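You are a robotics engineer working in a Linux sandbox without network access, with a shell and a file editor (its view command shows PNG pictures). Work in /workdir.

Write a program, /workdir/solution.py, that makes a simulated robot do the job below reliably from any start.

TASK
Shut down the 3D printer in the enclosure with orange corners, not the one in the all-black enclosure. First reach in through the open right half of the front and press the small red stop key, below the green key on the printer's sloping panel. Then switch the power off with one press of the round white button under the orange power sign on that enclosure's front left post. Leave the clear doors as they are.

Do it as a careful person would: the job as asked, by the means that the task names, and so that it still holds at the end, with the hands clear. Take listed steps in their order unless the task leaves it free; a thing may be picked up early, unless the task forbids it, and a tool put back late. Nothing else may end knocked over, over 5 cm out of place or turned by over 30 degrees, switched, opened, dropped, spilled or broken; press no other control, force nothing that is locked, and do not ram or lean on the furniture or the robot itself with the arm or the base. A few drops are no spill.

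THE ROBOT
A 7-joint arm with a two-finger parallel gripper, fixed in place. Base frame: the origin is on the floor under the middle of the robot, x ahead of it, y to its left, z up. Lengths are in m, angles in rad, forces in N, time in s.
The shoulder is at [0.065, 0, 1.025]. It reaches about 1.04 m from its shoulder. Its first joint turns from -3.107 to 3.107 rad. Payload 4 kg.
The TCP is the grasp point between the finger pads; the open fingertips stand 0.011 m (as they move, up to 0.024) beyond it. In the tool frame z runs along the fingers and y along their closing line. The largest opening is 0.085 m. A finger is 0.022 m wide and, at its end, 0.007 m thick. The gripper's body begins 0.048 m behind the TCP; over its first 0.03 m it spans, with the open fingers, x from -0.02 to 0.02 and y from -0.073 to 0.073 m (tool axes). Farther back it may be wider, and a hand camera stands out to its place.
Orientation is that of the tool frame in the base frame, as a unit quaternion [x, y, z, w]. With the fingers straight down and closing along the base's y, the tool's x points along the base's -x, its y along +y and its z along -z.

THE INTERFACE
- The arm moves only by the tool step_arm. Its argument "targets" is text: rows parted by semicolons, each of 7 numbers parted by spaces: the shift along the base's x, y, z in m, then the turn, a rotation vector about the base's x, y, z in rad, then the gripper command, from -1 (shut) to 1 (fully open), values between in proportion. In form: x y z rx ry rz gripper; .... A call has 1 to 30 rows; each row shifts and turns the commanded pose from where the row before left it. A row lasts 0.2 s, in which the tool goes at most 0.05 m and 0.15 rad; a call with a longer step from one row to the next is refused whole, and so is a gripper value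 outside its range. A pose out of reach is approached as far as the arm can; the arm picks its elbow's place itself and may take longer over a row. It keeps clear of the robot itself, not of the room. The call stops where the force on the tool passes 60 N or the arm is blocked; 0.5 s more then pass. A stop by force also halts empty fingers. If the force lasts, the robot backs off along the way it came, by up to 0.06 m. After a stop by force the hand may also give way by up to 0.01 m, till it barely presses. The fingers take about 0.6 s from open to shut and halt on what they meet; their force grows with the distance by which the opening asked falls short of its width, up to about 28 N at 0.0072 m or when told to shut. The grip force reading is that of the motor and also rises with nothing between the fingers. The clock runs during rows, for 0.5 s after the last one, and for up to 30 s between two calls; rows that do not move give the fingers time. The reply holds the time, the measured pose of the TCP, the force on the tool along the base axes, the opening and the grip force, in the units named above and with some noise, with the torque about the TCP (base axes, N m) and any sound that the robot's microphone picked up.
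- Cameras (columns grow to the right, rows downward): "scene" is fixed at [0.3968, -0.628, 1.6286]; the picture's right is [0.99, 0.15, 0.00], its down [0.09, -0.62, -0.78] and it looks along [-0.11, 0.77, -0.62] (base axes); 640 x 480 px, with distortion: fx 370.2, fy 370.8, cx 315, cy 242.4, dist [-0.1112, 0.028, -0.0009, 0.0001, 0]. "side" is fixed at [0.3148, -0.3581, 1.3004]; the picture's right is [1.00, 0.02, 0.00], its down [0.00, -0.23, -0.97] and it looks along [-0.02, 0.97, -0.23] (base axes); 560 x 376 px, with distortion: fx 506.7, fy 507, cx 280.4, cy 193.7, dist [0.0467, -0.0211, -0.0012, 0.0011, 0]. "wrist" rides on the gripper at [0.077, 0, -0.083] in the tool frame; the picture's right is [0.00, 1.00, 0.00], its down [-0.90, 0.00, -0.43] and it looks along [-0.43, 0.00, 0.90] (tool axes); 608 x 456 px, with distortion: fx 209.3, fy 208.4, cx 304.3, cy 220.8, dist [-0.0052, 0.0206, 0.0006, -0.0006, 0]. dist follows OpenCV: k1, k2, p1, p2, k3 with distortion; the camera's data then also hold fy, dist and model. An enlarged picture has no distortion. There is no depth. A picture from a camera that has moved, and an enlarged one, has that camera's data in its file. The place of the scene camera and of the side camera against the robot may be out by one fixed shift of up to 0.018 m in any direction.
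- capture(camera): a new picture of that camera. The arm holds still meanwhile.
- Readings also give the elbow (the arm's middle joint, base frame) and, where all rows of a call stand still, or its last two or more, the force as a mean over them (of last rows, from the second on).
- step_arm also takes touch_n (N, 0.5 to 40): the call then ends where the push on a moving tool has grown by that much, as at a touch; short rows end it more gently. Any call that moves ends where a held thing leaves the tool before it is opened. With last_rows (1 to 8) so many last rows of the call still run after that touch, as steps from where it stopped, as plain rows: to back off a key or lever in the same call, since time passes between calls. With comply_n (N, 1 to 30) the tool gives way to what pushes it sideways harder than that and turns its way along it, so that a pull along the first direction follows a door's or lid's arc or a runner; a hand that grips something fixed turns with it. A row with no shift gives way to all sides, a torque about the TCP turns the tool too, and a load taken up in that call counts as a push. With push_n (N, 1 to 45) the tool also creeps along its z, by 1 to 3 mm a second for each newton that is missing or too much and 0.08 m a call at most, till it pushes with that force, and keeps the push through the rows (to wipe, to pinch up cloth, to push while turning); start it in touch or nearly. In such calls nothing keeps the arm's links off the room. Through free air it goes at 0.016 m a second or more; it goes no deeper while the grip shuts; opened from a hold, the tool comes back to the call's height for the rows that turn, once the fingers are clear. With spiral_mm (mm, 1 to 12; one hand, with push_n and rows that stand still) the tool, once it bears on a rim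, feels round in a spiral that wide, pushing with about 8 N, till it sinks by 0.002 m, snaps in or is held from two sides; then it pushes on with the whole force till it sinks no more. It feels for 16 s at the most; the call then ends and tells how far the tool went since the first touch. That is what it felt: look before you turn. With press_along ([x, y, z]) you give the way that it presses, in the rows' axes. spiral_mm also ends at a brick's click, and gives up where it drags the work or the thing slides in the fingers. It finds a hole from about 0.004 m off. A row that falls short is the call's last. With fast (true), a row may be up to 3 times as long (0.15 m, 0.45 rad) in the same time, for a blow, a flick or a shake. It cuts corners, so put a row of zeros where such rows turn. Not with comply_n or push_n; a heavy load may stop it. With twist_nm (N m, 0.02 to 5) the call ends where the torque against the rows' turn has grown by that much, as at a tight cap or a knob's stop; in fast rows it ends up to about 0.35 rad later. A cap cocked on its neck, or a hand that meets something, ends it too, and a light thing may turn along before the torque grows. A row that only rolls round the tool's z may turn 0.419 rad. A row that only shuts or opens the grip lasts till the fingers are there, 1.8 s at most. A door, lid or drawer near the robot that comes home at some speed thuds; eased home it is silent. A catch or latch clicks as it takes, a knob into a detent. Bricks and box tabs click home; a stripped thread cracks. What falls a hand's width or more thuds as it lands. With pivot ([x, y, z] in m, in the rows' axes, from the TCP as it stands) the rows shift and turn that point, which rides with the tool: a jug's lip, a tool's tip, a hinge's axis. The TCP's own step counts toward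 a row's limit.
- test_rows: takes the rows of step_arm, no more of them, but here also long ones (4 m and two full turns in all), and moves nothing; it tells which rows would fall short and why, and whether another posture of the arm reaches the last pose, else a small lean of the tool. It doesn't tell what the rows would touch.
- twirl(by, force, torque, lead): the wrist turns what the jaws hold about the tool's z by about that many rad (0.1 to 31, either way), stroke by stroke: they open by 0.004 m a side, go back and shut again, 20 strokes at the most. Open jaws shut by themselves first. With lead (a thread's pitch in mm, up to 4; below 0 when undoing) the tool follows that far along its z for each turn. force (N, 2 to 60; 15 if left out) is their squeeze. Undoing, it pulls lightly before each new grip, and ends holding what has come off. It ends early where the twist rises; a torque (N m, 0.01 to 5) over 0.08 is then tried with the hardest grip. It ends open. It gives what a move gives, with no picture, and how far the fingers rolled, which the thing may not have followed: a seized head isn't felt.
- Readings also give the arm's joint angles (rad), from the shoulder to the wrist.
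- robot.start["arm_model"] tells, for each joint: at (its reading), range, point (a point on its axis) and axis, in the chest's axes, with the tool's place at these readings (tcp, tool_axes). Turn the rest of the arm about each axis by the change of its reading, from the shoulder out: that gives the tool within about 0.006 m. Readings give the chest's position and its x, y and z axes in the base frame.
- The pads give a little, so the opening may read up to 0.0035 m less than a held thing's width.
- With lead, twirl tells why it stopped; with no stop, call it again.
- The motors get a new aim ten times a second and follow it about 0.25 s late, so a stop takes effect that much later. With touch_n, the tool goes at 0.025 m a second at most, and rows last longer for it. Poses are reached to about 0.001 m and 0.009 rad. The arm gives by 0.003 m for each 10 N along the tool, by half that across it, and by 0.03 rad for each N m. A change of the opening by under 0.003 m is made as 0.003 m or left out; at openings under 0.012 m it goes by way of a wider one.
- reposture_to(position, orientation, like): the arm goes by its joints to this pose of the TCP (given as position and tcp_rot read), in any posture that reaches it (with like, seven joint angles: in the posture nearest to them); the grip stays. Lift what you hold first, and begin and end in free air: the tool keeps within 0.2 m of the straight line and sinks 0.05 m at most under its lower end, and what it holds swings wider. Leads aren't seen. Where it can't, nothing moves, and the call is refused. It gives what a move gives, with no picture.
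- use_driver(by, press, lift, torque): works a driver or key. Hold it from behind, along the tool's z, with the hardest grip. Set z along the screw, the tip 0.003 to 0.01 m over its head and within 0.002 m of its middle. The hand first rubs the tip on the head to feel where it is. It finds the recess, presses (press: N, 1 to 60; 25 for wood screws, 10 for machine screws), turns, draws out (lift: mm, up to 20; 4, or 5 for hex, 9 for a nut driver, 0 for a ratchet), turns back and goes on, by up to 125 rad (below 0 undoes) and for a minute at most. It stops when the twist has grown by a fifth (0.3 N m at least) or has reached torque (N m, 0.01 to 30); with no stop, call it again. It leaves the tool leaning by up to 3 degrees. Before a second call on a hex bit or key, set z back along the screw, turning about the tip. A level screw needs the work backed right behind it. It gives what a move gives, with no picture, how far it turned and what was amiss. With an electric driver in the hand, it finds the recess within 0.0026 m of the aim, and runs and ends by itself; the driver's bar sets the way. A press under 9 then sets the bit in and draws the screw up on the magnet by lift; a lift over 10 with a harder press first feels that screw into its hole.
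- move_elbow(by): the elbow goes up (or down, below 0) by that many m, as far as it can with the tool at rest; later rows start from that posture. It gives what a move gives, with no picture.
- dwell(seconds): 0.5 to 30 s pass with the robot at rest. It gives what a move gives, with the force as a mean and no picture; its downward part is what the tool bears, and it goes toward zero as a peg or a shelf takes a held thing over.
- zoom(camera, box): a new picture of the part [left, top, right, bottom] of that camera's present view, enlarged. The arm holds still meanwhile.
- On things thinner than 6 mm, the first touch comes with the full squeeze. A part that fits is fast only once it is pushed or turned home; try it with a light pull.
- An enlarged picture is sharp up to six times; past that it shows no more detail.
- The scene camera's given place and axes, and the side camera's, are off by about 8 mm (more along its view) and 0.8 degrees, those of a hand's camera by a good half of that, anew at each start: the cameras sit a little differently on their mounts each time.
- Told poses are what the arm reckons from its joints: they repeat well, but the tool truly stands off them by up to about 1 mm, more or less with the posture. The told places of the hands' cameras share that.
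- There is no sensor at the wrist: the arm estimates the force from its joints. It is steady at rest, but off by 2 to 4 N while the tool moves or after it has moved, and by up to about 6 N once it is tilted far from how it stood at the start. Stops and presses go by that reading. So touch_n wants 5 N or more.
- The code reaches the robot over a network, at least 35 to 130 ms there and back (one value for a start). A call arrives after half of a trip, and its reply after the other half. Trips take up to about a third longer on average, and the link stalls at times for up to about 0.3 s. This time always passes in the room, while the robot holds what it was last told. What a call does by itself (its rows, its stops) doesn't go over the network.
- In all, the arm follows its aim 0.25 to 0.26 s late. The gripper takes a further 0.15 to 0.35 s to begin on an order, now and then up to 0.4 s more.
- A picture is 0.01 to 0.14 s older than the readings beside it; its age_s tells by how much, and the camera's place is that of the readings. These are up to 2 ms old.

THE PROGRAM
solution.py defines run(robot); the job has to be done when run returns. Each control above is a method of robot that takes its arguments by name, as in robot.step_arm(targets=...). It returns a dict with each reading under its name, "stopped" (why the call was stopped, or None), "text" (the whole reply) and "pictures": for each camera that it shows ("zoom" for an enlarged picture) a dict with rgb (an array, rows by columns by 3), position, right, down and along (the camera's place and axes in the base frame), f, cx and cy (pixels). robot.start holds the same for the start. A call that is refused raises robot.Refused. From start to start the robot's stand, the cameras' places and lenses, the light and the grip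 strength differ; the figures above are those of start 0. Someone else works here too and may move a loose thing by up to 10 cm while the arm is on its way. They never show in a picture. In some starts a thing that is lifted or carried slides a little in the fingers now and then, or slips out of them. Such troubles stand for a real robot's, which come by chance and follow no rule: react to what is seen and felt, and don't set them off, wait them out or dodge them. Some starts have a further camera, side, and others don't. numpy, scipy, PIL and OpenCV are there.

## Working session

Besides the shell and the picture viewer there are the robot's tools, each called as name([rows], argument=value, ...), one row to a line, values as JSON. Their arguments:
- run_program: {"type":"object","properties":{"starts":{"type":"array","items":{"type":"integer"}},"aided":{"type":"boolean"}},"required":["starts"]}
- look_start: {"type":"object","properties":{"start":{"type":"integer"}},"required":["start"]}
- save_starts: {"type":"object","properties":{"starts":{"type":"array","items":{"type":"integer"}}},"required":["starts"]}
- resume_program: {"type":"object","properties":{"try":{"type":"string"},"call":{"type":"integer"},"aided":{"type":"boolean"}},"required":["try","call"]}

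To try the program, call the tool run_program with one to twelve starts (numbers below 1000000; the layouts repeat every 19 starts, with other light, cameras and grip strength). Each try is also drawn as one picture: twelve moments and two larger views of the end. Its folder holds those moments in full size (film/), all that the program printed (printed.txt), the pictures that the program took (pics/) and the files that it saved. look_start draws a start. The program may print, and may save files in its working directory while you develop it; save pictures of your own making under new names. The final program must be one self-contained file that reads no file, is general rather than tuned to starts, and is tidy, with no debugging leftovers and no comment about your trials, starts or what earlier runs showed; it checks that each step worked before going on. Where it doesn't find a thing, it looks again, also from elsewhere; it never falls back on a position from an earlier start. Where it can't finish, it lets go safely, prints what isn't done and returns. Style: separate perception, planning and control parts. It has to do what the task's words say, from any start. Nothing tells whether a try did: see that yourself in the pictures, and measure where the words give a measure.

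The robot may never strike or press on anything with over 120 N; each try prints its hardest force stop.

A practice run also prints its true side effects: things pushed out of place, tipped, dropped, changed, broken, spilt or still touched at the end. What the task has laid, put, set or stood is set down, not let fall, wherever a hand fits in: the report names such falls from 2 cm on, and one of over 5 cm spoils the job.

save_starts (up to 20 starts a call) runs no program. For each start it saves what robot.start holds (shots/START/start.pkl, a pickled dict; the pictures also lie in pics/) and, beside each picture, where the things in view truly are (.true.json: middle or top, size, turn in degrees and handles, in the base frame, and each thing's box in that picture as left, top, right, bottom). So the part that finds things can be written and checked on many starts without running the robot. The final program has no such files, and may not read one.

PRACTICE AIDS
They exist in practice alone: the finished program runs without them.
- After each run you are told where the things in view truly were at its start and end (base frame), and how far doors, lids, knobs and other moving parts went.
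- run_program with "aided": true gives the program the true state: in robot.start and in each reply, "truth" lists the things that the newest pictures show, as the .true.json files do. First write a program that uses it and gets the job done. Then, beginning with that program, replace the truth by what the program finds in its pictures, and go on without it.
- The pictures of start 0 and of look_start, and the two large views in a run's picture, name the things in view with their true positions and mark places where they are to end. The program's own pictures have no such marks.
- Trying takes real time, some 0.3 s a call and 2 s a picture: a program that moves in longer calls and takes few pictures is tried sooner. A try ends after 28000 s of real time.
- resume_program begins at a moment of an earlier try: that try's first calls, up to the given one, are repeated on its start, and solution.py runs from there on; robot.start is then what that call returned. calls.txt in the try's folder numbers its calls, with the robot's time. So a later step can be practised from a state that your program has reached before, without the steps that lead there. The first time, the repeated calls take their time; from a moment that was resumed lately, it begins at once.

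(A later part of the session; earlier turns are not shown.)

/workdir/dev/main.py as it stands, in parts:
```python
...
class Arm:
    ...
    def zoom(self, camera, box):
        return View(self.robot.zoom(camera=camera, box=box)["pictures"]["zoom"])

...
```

run_program(starts=[1001,1002,1003,1004,1005,1006,1007,1008,1009,1010,1011,1012])

```text
start 1001: the program ran to its end; ended at 62 s after 66 calls; force stops 0; side effects: none; picture: runs/026_start1001/film.png
truly, at the start (base frame, m): orange enclosure printer stop key middle [0.501, 0.377, 0.958], slid to -0.0 (shut 0.0, open 0.002); orange enclosure power button middle [0.256, 0.578, 0.979], slid to -0.0 (shut 0.0, open 0.003); orange enclosure left door middle [0.357, 0.483, 1.146], turned to 0.0 degrees (shut 0.0, open 130.0); orange enclosure printer dial middle [0.419, 0.467, 0.969], turned to -50.0 degrees (shut -50.0, open 50.0); orange enclosure right door middle [0.568, 0.143, 1.146], turned to 121.0 degrees (shut 0.0, open 130.0); orange enclosure printer start key middle [0.512, 0.388, 0.974], slid to -0.0 (shut 0.0, open 0.002); orange enclosure light key middle [0.612, 0.327, 1.347], slid to -0.0 (shut 0.0, open 0.002); blue cable clamp middle [0.616, 0.569, 1.005], turned -37.0 degrees; orange nozzle drawer middle [0.444, 0.522, 0.84], slid to 0.0 (shut 0.0, open 0.16); orange tool drawer middle [0.57, 0.396, 0.84], slid to 0.0 (shut 0.0, open 0.16); filament feed tube middle [0.738, 0.471, 1.242]; orange enclosure print head middle [0.697, 0.516, 1.062], slid to 0.078 (shut -0.11, open 0.11); unfinished blue print middle [0.684, 0.497, 0.998], turned -40.0 degrees
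truly, at the end (base frame, m): orange enclosure printer stop key middle [0.501, 0.377, 0.958], slid to -0.0 (shut 0.0, open 0.002); orange enclosure power button middle [0.256, 0.578, 0.979], slid to -0.0 (shut 0.0, open 0.003); orange enclosure left door middle [0.357, 0.483, 1.146], turned to 0.0 degrees (shut 0.0, open 130.0); orange enclosure right door middle [0.568, 0.143, 1.146], turned to 121.0 degrees (shut 0.0, open 130.0); orange enclosure printer dial middle [0.419, 0.467, 0.969], turned to -50.0 degrees (shut -50.0, open 50.0); orange enclosure printer start key middle [0.512, 0.388, 0.974], slid to -0.0 (shut 0.0, open 0.002); orange enclosure light key middle [0.612, 0.327, 1.347], slid to -0.0 (shut 0.0, open 0.002)
truly, parts that move: orange enclosure printer stop key slides from 0 (shut) to 2 (open) mm: -0 at the start, -0 to 2 on the way, -0 at the end; orange enclosure power button slides from 0 (shut) to 3 (open) mm: -0 at the start, -0 to 3 on the way, -0 at the end; orange enclosure left door turns from 0 (shut) to 130 (open) degrees: 0 at the start, 0 to 0 on the way, 0 at the end; orange enclosure printer dial turns from -50 (shut) to 50 (open) degrees: -50 at the start, -50 to -50 on the way, -50 at the end; orange enclosure right door turns from 0 (shut) to 130 (open) degrees: 121 at the start, 121 to 121 on the way, 121 at the end; orange enclosure printer start key slides from 0 (shut) to 2 (open) mm: -0 at the start, -0 to -0 on the way, -0 at the end; orange enclosure light key slides from 0 (shut) to 2 (open) mm: -0 at the start, -0 to -0 on the way, -0 at the end; orange nozzle drawer slides from 0 (shut) to 160 (open) mm: 0 at the start, 0 to 0 on the way, 0 at the end
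The stop key was pressed and the power is off.

start 1002: the program ran to its end; ended at 65 s after 66 calls; force stops 0; side effects: none; picture: runs/026_start1002/film.png
truly, at the start (base frame, m): orange enclosure printer stop key middle [0.572, 0.306, 0.958], slid to -0.0 (shut 0.0, open 0.002); orange enclosure power button middle [0.327, 0.507, 0.979], slid to -0.0 (shut 0.0, open 0.003); orange enclosure left door middle [0.427, 0.412, 1.146], turned to 0.0 degrees (shut 0.0, open 130.0); orange enclosure printer dial middle [0.49, 0.397, 0.969], turned to -50.0 degrees (shut -50.0, open 50.0); orange enclosure printer start key middle [0.583, 0.317, 0.974], slid to -0.0 (shut 0.0, open 0.002); orange enclosure right door middle [0.639, 0.072, 1.146], turned to 121.0 degrees (shut 0.0, open 130.0); orange nozzle drawer middle [0.515, 0.451, 0.84], slid to 0.0 (shut 0.0, open 0.16)
truly, at the end (base frame, m): orange enclosure printer stop key middle [0.572, 0.306, 0.958], slid to -0.0 (shut 0.0, open 0.002); orange enclosure power button middle [0.327, 0.507, 0.979], slid to -0.0 (shut 0.0, open 0.003); orange enclosure left door middle [0.427, 0.412, 1.146], turned to 0.0 degrees (shut 0.0, open 130.0); orange enclosure right door middle [0.639, 0.072, 1.146], turned to 121.0 degrees (shut 0.0, open 130.0); orange enclosure printer dial middle [0.49, 0.397, 0.969], turned to -50.0 degrees (shut -50.0, open 50.0); orange enclosure printer start key middle [0.583, 0.317, 0.974], slid to -0.0 (shut 0.0, open 0.002)
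truly, parts that move: orange enclosure printer stop key slides from 0 (shut) to 2 (open) mm: -0 at the start, -0 to 2 on the way, -0 at the end; orange enclosure power button slides from 0 (shut) to 3 (open) mm: -0 at the start, -0 to 3 on the way, -0 at the end; orange enclosure left door turns from 0 (shut) to 130 (open) degrees: 0 at the start, 0 to 0 on the way, 0 at the end; orange enclosure printer dial turns from -50 (shut) to 50 (open) degrees: -50 at the start, -50 to -50 on the way, -50 at the end; orange enclosure printer start key slides from 0 (shut) to 2 (open) mm: -0 at the start, -0 to -0 on the way, -0 at the end; orange enclosure right door turns from 0 (shut) to 130 (open) degrees: 121 at the start, 121 to 121 on the way, 121 at the end; orange nozzle drawer slides from 0 (shut) to 160 (open) mm: 0 at the start, 0 to 0 on the way, 0 at the end; orange tool drawer slides from 0 (shut) to 160 (open) mm: 0 at the start, 0 to 0 on the way, 0 at the end
The stop key was pressed and the power is off.

start 1003: the program ran to its end; ended at 63 s after 66 calls; force stops 0; side effects: none; picture: runs/026_start1003/film.png
truly, at the start (base frame, m): orange enclosure printer stop key middle [0.537, 0.342, 0.958], slid to -0.0 (shut 0.0, open 0.002); orange enclosure power button middle [0.292, 0.542, 0.979], slid to -0.0 (shut 0.0, open 0.003); orange enclosure left door middle [0.392, 0.448, 1.146], turned to 0.0 degrees (shut 0.0, open 130.0); orange enclosure printer dial middle [0.454, 0.432, 0.969], turned to -50.0 degrees (shut -50.0, open 50.0); orange enclosure printer start key middle [0.547, 0.352, 0.974], slid to -0.0 (shut 0.0, open 0.002)
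truly, at the end (base frame, m): orange enclosure printer stop key middle [0.537, 0.342, 0.958], slid to -0.0 (shut 0.0, open 0.002); orange enclosure power button middle [0.292, 0.542, 0.979], slid to -0.0 (shut 0.0, open 0.003); orange enclosure left door middle [0.392, 0.448, 1.146], turned to 0.0 degrees (shut 0.0, open 130.0); orange enclosure right door middle [0.604, 0.107, 1.146], turned to 121.0 degrees (shut 0.0, open 130.0); orange enclosure printer dial middle [0.454, 0.432, 0.969], turned to -50.0 degrees (shut -50.0, open 50.0); orange enclosure printer start key middle [0.547, 0.352, 0.974], slid to -0.0 (shut 0.0, open 0.002); hex key middle [0.574, 0.331, 0.833], turned -41.0 degrees
truly, parts that move: orange enclosure printer stop key slides from 0 (shut) to 2 (open) mm: -0 at the start, -0 to 2 on the way, -0 at the end; orange enclosure power button slides from 0 (shut) to 3 (open) mm: -0 at the start, -0 to 3 on the way, -0 at the end; orange enclosure left door turns from 0 (shut) to 130 (open) degrees: 0 at the start, 0 to 0 on the way, 0 at the end; orange enclosure printer dial turns from -50 (shut) to 50 (open) degrees: -50 at the start, -50 to -50 on the way, -50 at the end; orange enclosure printer start key slides from 0 (shut) to 2 (open) mm: -0 at the start, -0 to -0 on the way, -0 at the end; orange enclosure right door turns from 0 (shut) to 130 (open) degrees: 121 at the start, 121 to 121 on the way, 121 at the end; orange tool drawer slides from 0 (shut) to 160 (open) mm: 0 at the start, 0 to 0 on the way, 0 at the end; orange nozzle drawer slides from 0 (shut) to 160 (open) mm: 0 at the start, 0 to 0 on the way, 0 at the end
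The stop key was pressed and the power is off.

start 1004: the program ran to its end; ended at 61 s after 66 calls; force stops 0; side effects: none; picture: runs/026_start1004/film.png
truly, at the start (base frame, m): orange enclosure printer stop key middle [0.501, 0.377, 0.958], slid to -0.0 (shut 0.0, open 0.002); orange enclosure power button middle [0.256, 0.578, 0.979], slid to -0.0 (shut 0.0, open 0.003); orange enclosure left door middle [0.357, 0.483, 1.146], turned to 0.0 degrees (shut 0.0, open 130.0); orange enclosure printer dial middle [0.419, 0.467, 0.969], turned to -50.0 degrees (shut -50.0, open 50.0); orange enclosure printer start key middle [0.512, 0.388, 0.974], slid to -0.0 (shut 0.0, open 0.002)
truly, at the end (base frame, m): orange enclosure printer stop key middle [0.501, 0.377, 0.958], slid to -0.0 (shut 0.0, open 0.002); orange enclosure power button middle [0.256, 0.578, 0.979], slid to -0.0 (shut 0.0, open 0.003); orange enclosure left door middle [0.357, 0.483, 1.146], turned to 0.0 degrees (shut 0.0, open 130.0); orange enclosure right door middle [0.568, 0.142, 1.146], turned to 121.0 degrees (shut 0.0, open 130.0); orange enclosure printer dial middle [0.419, 0.467, 0.969], turned to -50.0 degrees (shut -50.0, open 50.0); orange enclosure printer start key middle [0.512, 0.388, 0.974], slid to -0.0 (shut 0.0, open 0.002); hex key middle [0.539, 0.366, 0.833], turned -41.0 degrees
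truly, parts that move: orange enclosure printer stop key slides from 0 (shut) to 2 (open) mm: -0 at the start, -0 to 2 on the way, -0 at the end; orange enclosure power button slides from 0 (shut) to 3 (open) mm: -0 at the start, -0 to 3 on the way, -0 at the end; orange enclosure left door turns from 0 (shut) to 130 (open) degrees: 0 at the start, 0 to 0 on the way, 0 at the end; orange enclosure printer dial turns from -50 (shut) to 50 (open) degrees: -50 at the start, -50 to -50 on the way, -50 at the end; orange enclosure printer start key slides from 0 (shut) to 2 (open) mm: -0 at the start, -0 to -0 on the way, -0 at the end; 0.25 mm nozzle case lid turns from 0 (shut) to 150 (open) degrees: -0 at the start, -0 to -0 on the way, -0 at the end; orange enclosure right door turns from 0 (shut) to 130 (open) degrees: 121 at the start, 121 to 121 on the way, 121 at the end; orange tool drawer slides from 0 (shut) to 160 (open) mm: 0 at the start, 0 to 0 on the way, 0 at the end
The stop key was pressed and the power is off.

start 1005: the program ran to its end; ended at 70 s after 70 calls; force stops 0; side effects: none; picture: runs/026_start1005/film.png
truly, at the start (base frame, m): orange enclosure printer stop key middle [0.572, 0.306, 0.958], slid to -0.0 (shut 0.0, open 0.002); orange enclosure power button middle [0.327, 0.507, 0.979], slid to -0.0 (shut 0.0, open 0.003); orange enclosure left door middle [0.427, 0.412, 1.146], turned to 0.0 degrees (shut 0.0, open 130.0); orange enclosure printer dial middle [0.49, 0.397, 0.969], turned to -50.0 degrees (shut -50.0, open 50.0)
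truly, at the end (base frame, m): orange enclosure printer stop key middle [0.572, 0.306, 0.958], slid to -0.0 (shut 0.0, open 0.002); orange enclosure power button middle [0.327, 0.507, 0.979], slid to -0.0 (shut 0.0, open 0.003); orange enclosure left door middle [0.427, 0.412, 1.146], turned to 0.0 degrees (shut 0.0, open 130.0); orange enclosure right door middle [0.639, 0.072, 1.146], turned to 121.0 degrees (shut 0.0, open 130.0); orange enclosure printer dial middle [0.49, 0.397, 0.969], turned to -50.0 degrees (shut -50.0, open 50.0); orange enclosure printer start key middle [0.583, 0.317, 0.974], slid to -0.0 (shut 0.0, open 0.002); hex key middle [0.609, 0.296, 0.833], turned -41.0 degrees
truly, parts that move: orange enclosure printer stop key slides from 0 (shut) to 2 (open) mm: -0 at the start, -0 to 2 on the way, -0 at the end; orange enclosure power button slides from 0 (shut) to 3 (open) mm: -0 at the start, -0 to 3 on the way, -0 at the end; orange enclosure left door turns from 0 (shut) to 130 (open) degrees: 0 at the start, 0 to 0 on the way, 0 at the end; orange enclosure printer dial turns from -50 (shut) to 50 (open) degrees: -50 at the start, -50 to -50 on the way, -50 at the end; orange enclosure right door turns from 0 (shut) to 130 (open) degrees: 121 at the start, 121 to 121 on the way, 121 at the end; orange enclosure printer start key slides from 0 (shut) to 2 (open) mm: -0 at the start, -0 to -0 on the way, -0 at the end; orange tool drawer slides from 0 (shut) to 160 (open) mm: 0 at the start, 0 to 0 on the way, 0 at the end; orange nozzle drawer slides from 0 (shut) to 160 (open) mm: 0 at the start, 0 to 0 on the way, 0 at the end
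The stop key was pressed and the power is off.

start 1006: the program ran to its end; ended at 61 s after 69 calls; force stops 0; side effects: none; picture: runs/026_start1006/film.png
truly, at the start (base frame, m): orange enclosure printer stop key middle [0.537, 0.342, 0.958], slid to -0.0 (shut 0.0, open 0.002); orange enclosure power button middle [0.292, 0.542, 0.979], slid to -0.0 (shut 0.0, open 0.003); orange enclosure left door middle [0.392, 0.448, 1.146], turned to 0.0 degrees (shut 0.0, open 130.0); orange enclosure printer dial middle [0.454, 0.432, 0.969], turned to -50.0 degrees (shut -50.0, open 50.0); orange enclosure printer start key middle [0.547, 0.352, 0.974], slid to -0.0 (shut 0.0, open 0.002); orange enclosure right door middle [0.604, 0.107, 1.146], turned to 121.0 degrees (shut 0.0, open 130.0); orange nozzle drawer middle [0.479, 0.487, 0.84], slid to 0.0 (shut 0.0, open 0.16)
truly, at the end (base frame, m): orange enclosure printer stop key middle [0.537, 0.342, 0.958], slid to -0.0 (shut 0.0, open 0.002); orange enclosure power button middle [0.292, 0.542, 0.979], slid to -0.0 (shut 0.0, open 0.003); orange enclosure left door middle [0.392, 0.448, 1.146], turned to 0.0 degrees (shut 0.0, open 130.0); orange enclosure right door middle [0.604, 0.107, 1.146], turned to 121.0 degrees (shut 0.0, open 130.0); orange enclosure printer dial middle [0.454, 0.432, 0.969], turned to -50.0 degrees (shut -50.0, open 50.0); orange enclosure printer start key middle [0.547, 0.352, 0.974], slid to -0.0 (shut 0.0, open 0.002); orange enclosure light key middle [0.648, 0.292, 1.347], slid to -0.0 (shut 0.0, open 0.002)
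truly, parts that move: orange enclosure printer stop key slides from 0 (shut) to 2 (open) mm: -0 at the start, -0 to 2 on the way, -0 at the end; orange enclosure power button slides from 0 (shut) to 3 (open) mm: -0 at the start, -0 to 3 on the way, -0 at the end; orange enclosure left door turns from 0 (shut) to 130 (open) degrees: 0 at the start, 0 to 0 on the way, 0 at the end; orange enclosure printer dial turns from -50 (shut) to 50 (open) degrees: -50 at the start, -50 to -50 on the way, -50 at the end; orange enclosure printer start key slides from 0 (shut) to 2 (open) mm: -0 at the start, -0 to -0 on the way, -0 at the end; orange enclosure right door turns from 0 (shut) to 130 (open) degrees: 121 at the start, 121 to 121 on the way, 121 at the end; orange nozzle drawer slides from 0 (shut) to 160 (open) mm: 0 at the start, 0 to 0 on the way, 0 at the end; 0.25 mm nozzle case lid turns from 0 (shut) to 150 (open) degrees: -0 at the start, -0 to -0 on the way, -0 at the end
The stop key was pressed and the power is off.

start 1007: the program ran to its end; ended at 64 s after 67 calls; force stops 0; side effects: none; picture: runs/026_start1007/film.png
truly, at the start (base frame, m): orange enclosure printer stop key middle [0.572, 0.377, 0.958], slid to -0.0 (shut 0.0, open 0.002); orange enclosure power button middle [0.327, 0.578, 0.979], slid to -0.0 (shut 0.0, open 0.003); orange enclosure left door middle [0.428, 0.483, 1.146], turned to 0.0 degrees (shut 0.0, open 130.0); orange enclosure printer dial middle [0.49, 0.467, 0.969], turned to -50.0 degrees (shut -50.0, open 50.0)
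truly, at the end (base frame, m): orange enclosure printer stop key middle [0.572, 0.377, 0.958], slid to -0.0 (shut 0.0, open 0.002); orange enclosure power button middle [0.327, 0.578, 0.979], slid to -0.0 (shut 0.0, open 0.003); orange enclosure left door middle [0.428, 0.483, 1.146], turned to 0.0 degrees (shut 0.0, open 130.0); orange enclosure right door middle [0.639, 0.142, 1.146], turned to 121.0 degrees (shut 0.0, open 130.0); orange enclosure printer dial middle [0.49, 0.467, 0.969], turned to -50.0 degrees (shut -50.0, open 50.0); orange enclosure printer start key middle [0.583, 0.388, 0.974], slid to -0.0 (shut 0.0, open 0.002)
truly, parts that move: orange enclosure printer stop key slides from 0 (shut) to 2 (open) mm: -0 at the start, -0 to 2 on the way, -0 at the end; orange enclosure power button slides from 0 (shut) to 3 (open) mm: -0 at the start, -0 to 3 on the way, -0 at the end; orange enclosure left door turns from 0 (shut) to 130 (open) degrees: 0 at the start, 0 to 0 on the way, 0 at the end; orange enclosure printer dial turns from -50 (shut) to 50 (open) degrees: -50 at the start, -50 to -50 on the way, -50 at the end; orange enclosure right door turns from 0 (shut) to 130 (open) degrees: 121 at the start, 121 to 121 on the way, 121 at the end; orange enclosure printer start key slides from 0 (shut) to 2 (open) mm: -0 at the start, -0 to -0 on the way, -0 at the end; 0.4 mm nozzle case lid turns from 0 (shut) to 150 (open) degrees: -0 at the start, -0 to -0 on the way, -0 at the end; 0.25 mm nozzle case lid turns from 0 (shut) to 150 (open) degrees: -0 at the start, -0 to -0 on the way, -0 at the end
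The stop key was pressed and the power is off.

start 1008: the program ran to its end; ended at 62 s after 67 calls; force stops 0; side effects: none; picture: runs/026_start1008/film.png
truly, at the start (base frame, m): orange enclosure printer stop key middle [0.501, 0.377, 0.958], slid to -0.0 (shut 0.0, open 0.002); orange enclosure power button middle [0.256, 0.578, 0.979], slid to -0.0 (shut 0.0, open 0.003); orange enclosure left door middle [0.357, 0.483, 1.146], turned to 0.0 degrees (shut 0.0, open 130.0); orange enclosure printer dial middle [0.419, 0.467, 0.969], turned to -50.0 degrees (shut -50.0, open 50.0)
truly, at the end (base frame, m): orange enclosure printer stop key middle [0.501, 0.377, 0.958], slid to -0.0 (shut 0.0, open 0.002); orange enclosure power button middle [0.256, 0.578, 0.979], slid to -0.0 (shut 0.0, open 0.003); orange enclosure left door middle [0.357, 0.483, 1.146], turned to 0.0 degrees (shut 0.0, open 130.0); orange enclosure right door middle [0.568, 0.142, 1.146], turned to 121.0 degrees (shut 0.0, open 130.0); orange enclosure printer dial middle [0.419, 0.467, 0.969], turned to -50.0 degrees (shut -50.0, open 50.0); orange enclosure printer start key middle [0.512, 0.388, 0.974], slid to -0.0 (shut 0.0, open 0.002); orange enclosure light key middle [0.612, 0.327, 1.347], slid to -0.0 (shut 0.0, open 0.002); hex key middle [0.539, 0.366, 0.833], turned -41.0 degrees
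truly, parts that move: orange enclosure printer stop key slides from 0 (shut) to 2 (open) mm: -0 at the start, -0 to 2 on the way, -0 at the end; orange enclosure power button slides from 0 (shut) to 3 (open) mm: -0 at the start, -0 to 3 on the way, -0 at the end; orange enclosure left door turns from 0 (shut) to 130 (open) degrees: 0 at the start, 0 to 0 on the way, 0 at the end; orange enclosure printer dial turns from -50 (shut) to 50 (open) degrees: -50 at the start, -50 to -50 on the way, -50 at the end; orange enclosure right door turns from 0 (shut) to 130 (open) degrees: 121 at the start, 121 to 121 on the way, 121 at the end; orange enclosure printer start key slides from 0 (shut) to 2 (open) mm: -0 at the start, -0 to -0 on the way, -0 at the end; orange enclosure light key slides from 0 (shut) to 2 (open) mm: -0 at the start, -0 to -0 on the way, -0 at the end; 0.4 mm nozzle case lid turns from 0 (shut) to 150 (open) degrees: -0 at the start, -0 to -0 on the way, -0 at the end
The stop key was pressed and the power is off.

start 1009: the program ran to its end; ended at 69 s after 68 calls; force stops 0; side effects: none; picture: runs/026_start1009/film.png
truly, at the start (base frame, m): orange enclosure printer stop key middle [0.572, 0.306, 0.958], slid to -0.0 (shut 0.0, open 0.002); orange enclosure power button middle [0.327, 0.507, 0.979], slid to -0.0 (shut 0.0, open 0.003); orange enclosure left door middle [0.428, 0.412, 1.146], turned to 0.0 degrees (shut 0.0, open 130.0); orange enclosure printer dial middle [0.49, 0.396, 0.969], turned to -50.0 degrees (shut -50.0, open 50.0)
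truly, at the end (base frame, m): orange enclosure printer stop key middle [0.572, 0.306, 0.958], slid to -0.0 (shut 0.0, open 0.002); orange enclosure power button middle [0.327, 0.507, 0.979], slid to -0.0 (shut 0.0, open 0.003); orange enclosure left door middle [0.428, 0.412, 1.146], turned to 0.0 degrees (shut 0.0, open 130.0); orange enclosure right door middle [0.639, 0.072, 1.146], turned to 121.0 degrees (shut 0.0, open 130.0); orange enclosure printer dial middle [0.49, 0.396, 0.969], turned to -50.0 degrees (shut -50.0, open 50.0); orange enclosure printer start key middle [0.583, 0.317, 0.974], slid to -0.0 (shut 0.0, open 0.002)
truly, parts that move: orange enclosure printer stop key slides from 0 (shut) to 2 (open) mm: -0 at the start, -0 to 2 on the way, -0 at the end; orange enclosure power button slides from 0 (shut) to 3 (open) mm: -0 at the start, -0 to 3 on the way, -0 at the end; orange enclosure left door turns from 0 (shut) to 130 (open) degrees: 0 at the start, 0 to 0 on the way, 0 at the end; orange enclosure printer dial turns from -50 (shut) to 50 (open) degrees: -50 at the start, -50 to -50 on the way, -50 at the end; orange enclosure right door turns from 0 (shut) to 130 (open) degrees: 121 at the start, 121 to 121 on the way, 121 at the end; orange enclosure printer start key slides from 0 (shut) to 2 (open) mm: -0 at the start, -0 to -0 on the way, -0 at the end; 0.4 mm nozzle case lid turns from 0 (shut) to 150 (open) degrees: -0 at the start, -0 to -0 on the way, -0 at the end; 0.25 mm nozzle case lid turns from 0 (shut) to 150 (open) degrees: -0 at the start, -0 to -0 on the way, -0 at the end
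The stop key was pressed and the power is off.

start 1010: the program ran to its end; ended at 67 s after 67 calls; force stops 0; side effects: none; picture: runs/026_start1010/film.png
truly, at the start (base frame, m): orange enclosure printer stop key middle [0.537, 0.342, 0.958], slid to -0.0 (shut 0.0, open 0.002); orange enclosure power button middle [0.292, 0.542, 0.979], slid to -0.0 (shut 0.0, open 0.003); orange enclosure left door middle [0.392, 0.448, 1.146], turned to 0.0 degrees (shut 0.0, open 130.0); orange enclosure printer dial middle [0.454, 0.432, 0.969], turned to -50.0 degrees (shut -50.0, open 50.0)
truly, at the end (base frame, m): orange enclosure printer stop key middle [0.537, 0.342, 0.958], slid to -0.0 (shut 0.0, open 0.002); orange enclosure power button middle [0.292, 0.542, 0.979], slid to -0.0 (shut 0.0, open 0.003); orange enclosure left door middle [0.392, 0.448, 1.146], turned to 0.0 degrees (shut 0.0, open 130.0); orange enclosure right door middle [0.604, 0.107, 1.146], turned to 121.0 degrees (shut 0.0, open 130.0); orange enclosure printer dial middle [0.454, 0.432, 0.969], turned to -50.0 degrees (shut -50.0, open 50.0); orange enclosure printer start key middle [0.547, 0.352, 0.974], slid to -0.0 (shut 0.0, open 0.002)
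truly, parts that move: orange enclosure printer stop key slides from 0 (shut) to 2 (open) mm: -0 at the start, -0 to 2 on the way, -0 at the end; orange enclosure power button slides from 0 (shut) to 3 (open) mm: -0 at the start, -0 to 3 on the way, -0 at the end; orange enclosure left door turns from 0 (shut) to 130 (open) degrees: 0 at the start, 0 to 0 on the way, 0 at the end; orange enclosure printer dial turns from -50 (shut) to 50 (open) degrees: -50 at the start, -50 to -50 on the way, -50 at the end; orange enclosure right door turns from 0 (shut) to 130 (open) degrees: 121 at the start, 121 to 121 on the way, 121 at the end; orange enclosure printer start key slides from 0 (shut) to 2 (open) mm: -0 at the start, -0 to -0 on the way, -0 at the end; 0.4 mm nozzle case lid turns from 0 (shut) to 150 (open) degrees: -0 at the start, -0 to -0 on the way, -0 at the end; orange tool drawer slides from 0 (shut) to 160 (open) mm: 0 at the start, 0 to 0 on the way, 0 at the end
The stop key was pressed and the power is off.

start 1011: the program ran to its end; ended at 71 s after 68 calls; force stops 0; side effects: none; picture: runs/026_start1011/film.png
truly, at the start (base frame, m): orange enclosure printer stop key middle [0.572, 0.377, 0.958], slid to -0.0 (shut 0.0, open 0.002); orange enclosure power button middle [0.327, 0.578, 0.979], slid to -0.0 (shut 0.0, open 0.003); orange enclosure left door middle [0.428, 0.483, 1.146], turned to 0.0 degrees (shut 0.0, open 130.0)
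truly, at the end (base frame, m): orange enclosure printer stop key middle [0.572, 0.377, 0.958], slid to -0.0 (shut 0.0, open 0.002); orange enclosure power button middle [0.327, 0.578, 0.979], slid to -0.0 (shut 0.0, open 0.003); orange enclosure left door middle [0.428, 0.483, 1.146], turned to 0.0 degrees (shut 0.0, open 130.0); orange enclosure right door middle [0.639, 0.142, 1.146], turned to 121.0 degrees (shut 0.0, open 130.0); orange enclosure printer dial middle [0.49, 0.467, 0.969], turned to -50.0 degrees (shut -50.0, open 50.0); orange enclosure printer start key middle [0.583, 0.388, 0.974], slid to -0.0 (shut 0.0, open 0.002)
truly, parts that move: orange enclosure printer stop key slides from 0 (shut) to 2 (open) mm: -0 at the start, -0 to 2 on the way, -0 at the end; orange enclosure power button slides from 0 (shut) to 3 (open) mm: -0 at the start, -0 to 3 on the way, -0 at the end; orange enclosure left door turns from 0 (shut) to 130 (open) degrees: 0 at the start, 0 to 0 on the way, 0 at the end; orange enclosure right door turns from 0 (shut) to 130 (open) degrees: 121 at the start, 121 to 121 on the way, 121 at the end; orange enclosure printer start key slides from 0 (shut) to 2 (open) mm: -0 at the start, -0 to -0 on the way, -0 at the end; orange enclosure printer dial turns from -50 (shut) to 50 (open) degrees: -50 at the start, -50 to -50 on the way, -50 at the end; orange tool drawer slides from 0 (shut) to 160 (open) mm: 0 at the start, 0 to 0 on the way, 0 at the end; orange nozzle drawer slides from 0 (shut) to 160 (open) mm: 0 at the start, 0 to 0 on the way, 0 at the end
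The stop key was pressed and the power is off.

start 1012: the program ran to its end; ended at 65 s after 71 calls; force stops 0; side effects: none; picture: runs/026_start1012/film.png
truly, at the start (base frame, m): orange enclosure printer stop key middle [0.501, 0.377, 0.958], slid to -0.0 (shut 0.0, open 0.002); orange enclosure power button middle [0.256, 0.578, 0.979], slid to -0.0 (shut 0.0, open 0.003); orange enclosure right door middle [0.568, 0.143, 1.146], turned to 121.0 degrees (shut 0.0, open 130.0); orange enclosure printer start key middle [0.512, 0.388, 0.974], slid to -0.0 (shut 0.0, open 0.002); orange enclosure light key middle [0.612, 0.327, 1.347], slid to -0.0 (shut 0.0, open 0.002); orange enclosure left door middle [0.357, 0.483, 1.146], turned to 0.0 degrees (shut 0.0, open 130.0); black enclosure left door middle [0.78, -0.012, 1.23], turned to 99.0 degrees (shut 0.0, open 130.0); orange enclosure printer dial middle [0.419, 0.467, 0.969], turned to -50.0 degrees (shut -50.0, open 50.0)
truly, at the end (base frame, m): orange enclosure printer stop key middle [0.501, 0.377, 0.958], slid to -0.0 (shut 0.0, open 0.002); orange enclosure power button middle [0.256, 0.578, 0.979], slid to -0.0 (shut 0.0, open 0.003); orange enclosure left door middle [0.357, 0.483, 1.146], turned to 0.0 degrees (shut 0.0, open 130.0); orange enclosure right door middle [0.568, 0.143, 1.146], turned to 121.0 degrees (shut 0.0, open 130.0); orange enclosure printer dial middle [0.419, 0.467, 0.969], turned to -50.0 degrees (shut -50.0, open 50.0); orange enclosure printer start key middle [0.512, 0.388, 0.974], slid to -0.0 (shut 0.0, open 0.002); orange enclosure light key middle [0.612, 0.327, 1.347], slid to -0.0 (shut 0.0, open 0.002); hex key middle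 [0.539, 0.366, 0.833], turned -41.0 degrees
truly, parts that move: orange enclosure printer stop key slides from 0 (shut) to 2 (open) mm: -0 at the start, -0 to 2 on the way, -0 at the end; orange enclosure power button slides from 0 (shut) to 3 (open) mm: -0 at the start, -0 to 3 on the way, -0 at the end; orange enclosure right door turns from 0 (shut) to 130 (open) degrees: 121 at the start, 121 to 121 on the way, 121 at the end; orange enclosure printer start key slides from 0 (shut) to 2 (open) mm: -0 at the start, -0 to -0 on the way, -0 at the end; orange enclosure light key slides from 0 (shut) to 2 (open) mm: -0 at the start, -0 to -0 on the way, -0 at the end; orange enclosure left door turns from 0 (shut) to 130 (open) degrees: 0 at the start, 0 to 0 on the way, 0 at the end; black enclosure left door turns from 0 (shut) to 130 (open) degrees: 99 at the start, 99 to 99 on the way, 99 at the end; orange enclosure printer dial turns from -50 (shut) to 50 (open) degrees: -50 at the start, -50 to -50 on the way, -50 at the end
The stop key was pressed and the power is off.
```

```bash
cd /workdir && python3 - <<'E'
import glob,cv2,numpy as np
tiles=[]
for d in sorted(glob.glob('runs/026_*')):
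    z=sorted(glob.glob(d+'/pics/*zoom.png'))
    row=[cv2.resize(cv2.imread(f),(240,180),interpolation=cv2.INTER_AREA) for f in (z[-5],z[-2],z[-1])]
    t=np.hstack(row); cv2.putText(t,d[-4:]+' before / after stop / after power',(4,14),0,.45,(0,255,255),1); tiles.append(t)
cv2.imwrite('/tmp/m.png',np.vstack([np.hstack(tiles[i:i+2]) for i in range(0,12,2)]))
E
cat runs/026_start1005/calls.txt | cut -c1-110 | sed -n '34,72p'; cmp solution.py dev/main.py && echo same
```

```text
34 28.7 s step_arm
35 29.7 s step_arm
36 29.8 s test_rows
37 31.2 s step_arm
38 31.3 s test_rows
39 35.1 s step_arm
40 35.2 s capture
41 35.3 s zoom
42 35.5 s test_rows
43 37.3 s step_arm
44 37.4 s test_rows
45 41.2 s step_arm
46 46.3 s reposture_to
47 46.4 s capture
48 46.5 s test_rows
49 48.3 s step_arm
50 48.4 s capture
51 48.5 s test_rows
52 49.7 s step_arm
53 49.8 s test_rows
54 52.0 s step_arm
55 53.8 s step_arm
56 54.8 s step_arm
57 54.9 s test_rows
58 56.1 s step_arm
59 56.2 s test_rows
60 58.1 s step_arm
61 58.2 s test_rows
62 62.0 s step_arm
63 62.1 s test_rows
64 63.9 s step_arm
65 64.0 s capture
66 64.1 s zoom
67 64.3 s test_rows
68 66.1 s step_arm
69 66.2 s test_rows
70 70.0 s step_arm
same
```

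View /tmp/m.png

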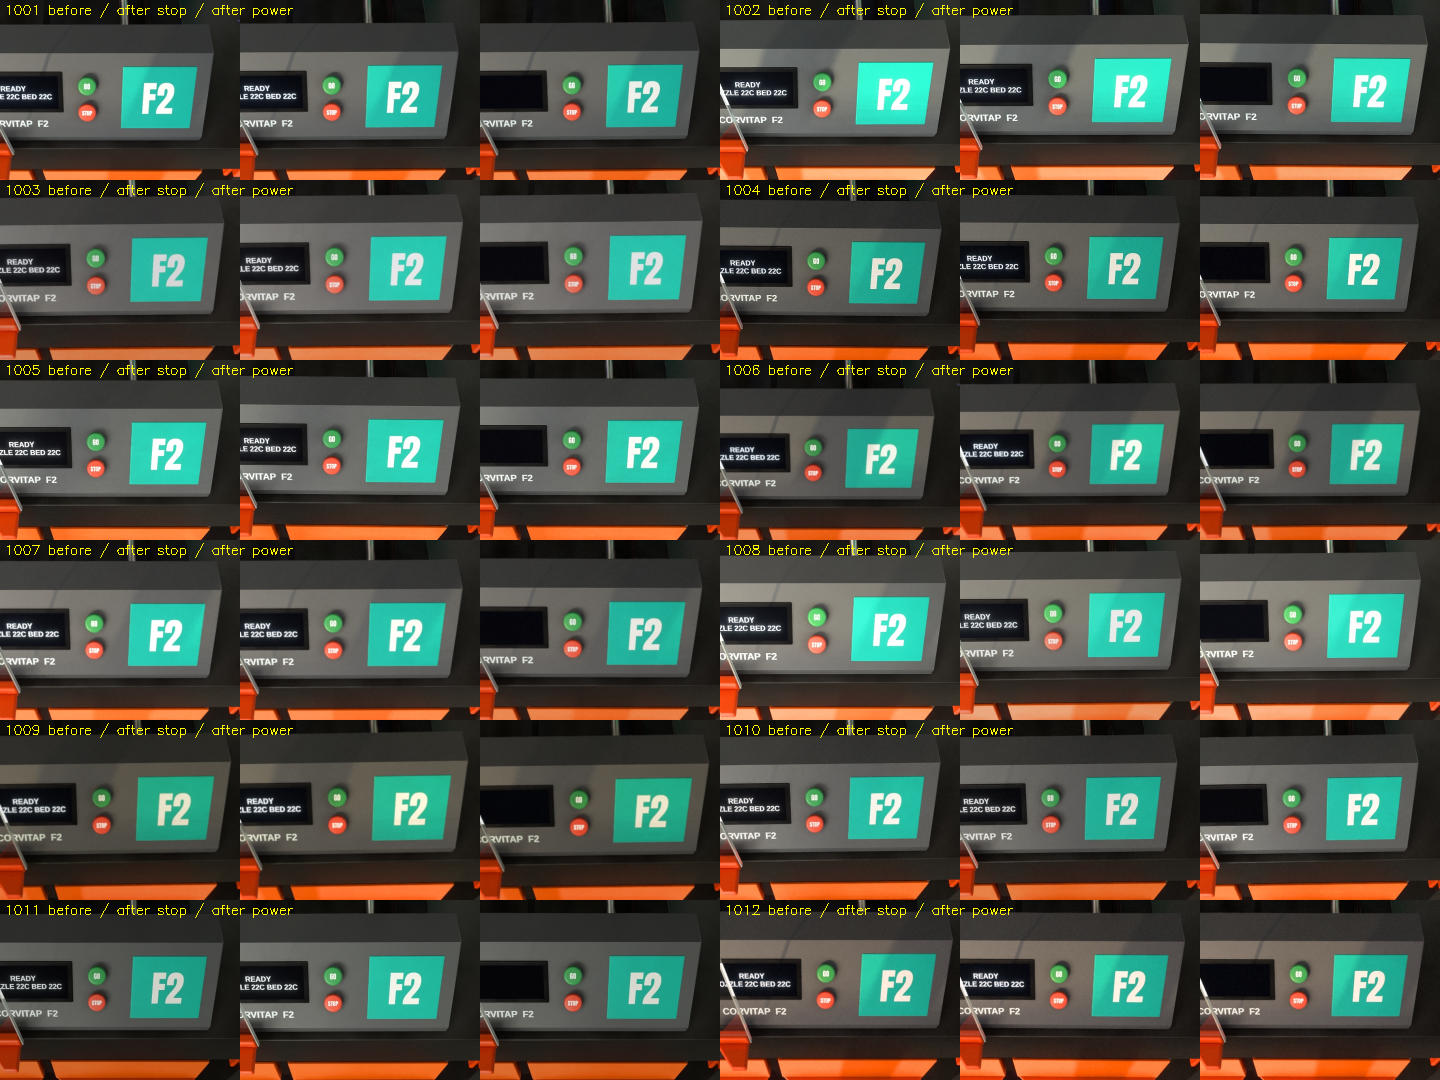

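View /workdir/runs/026_start1012/film.png

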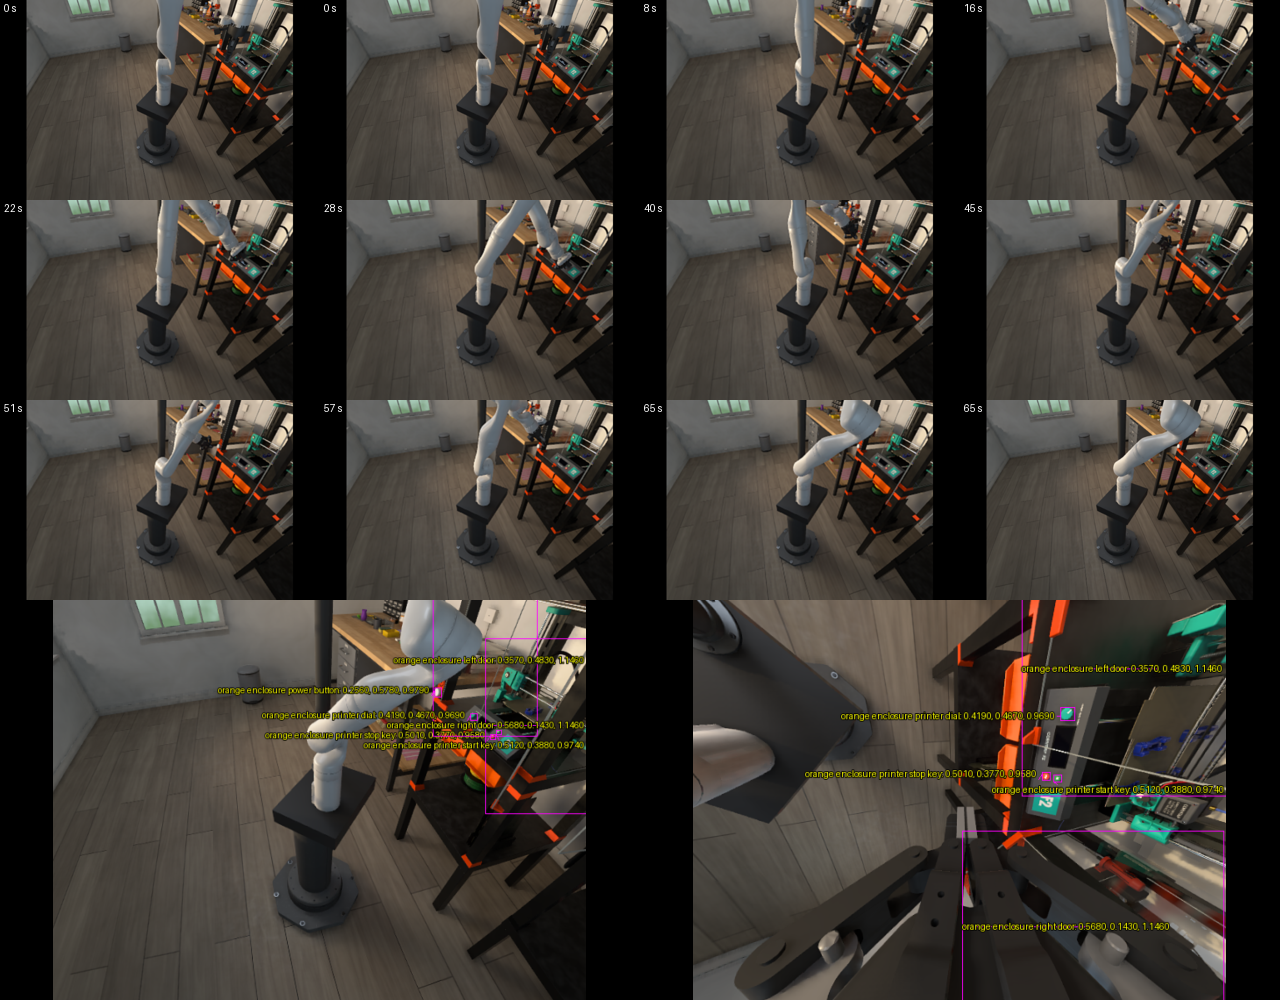

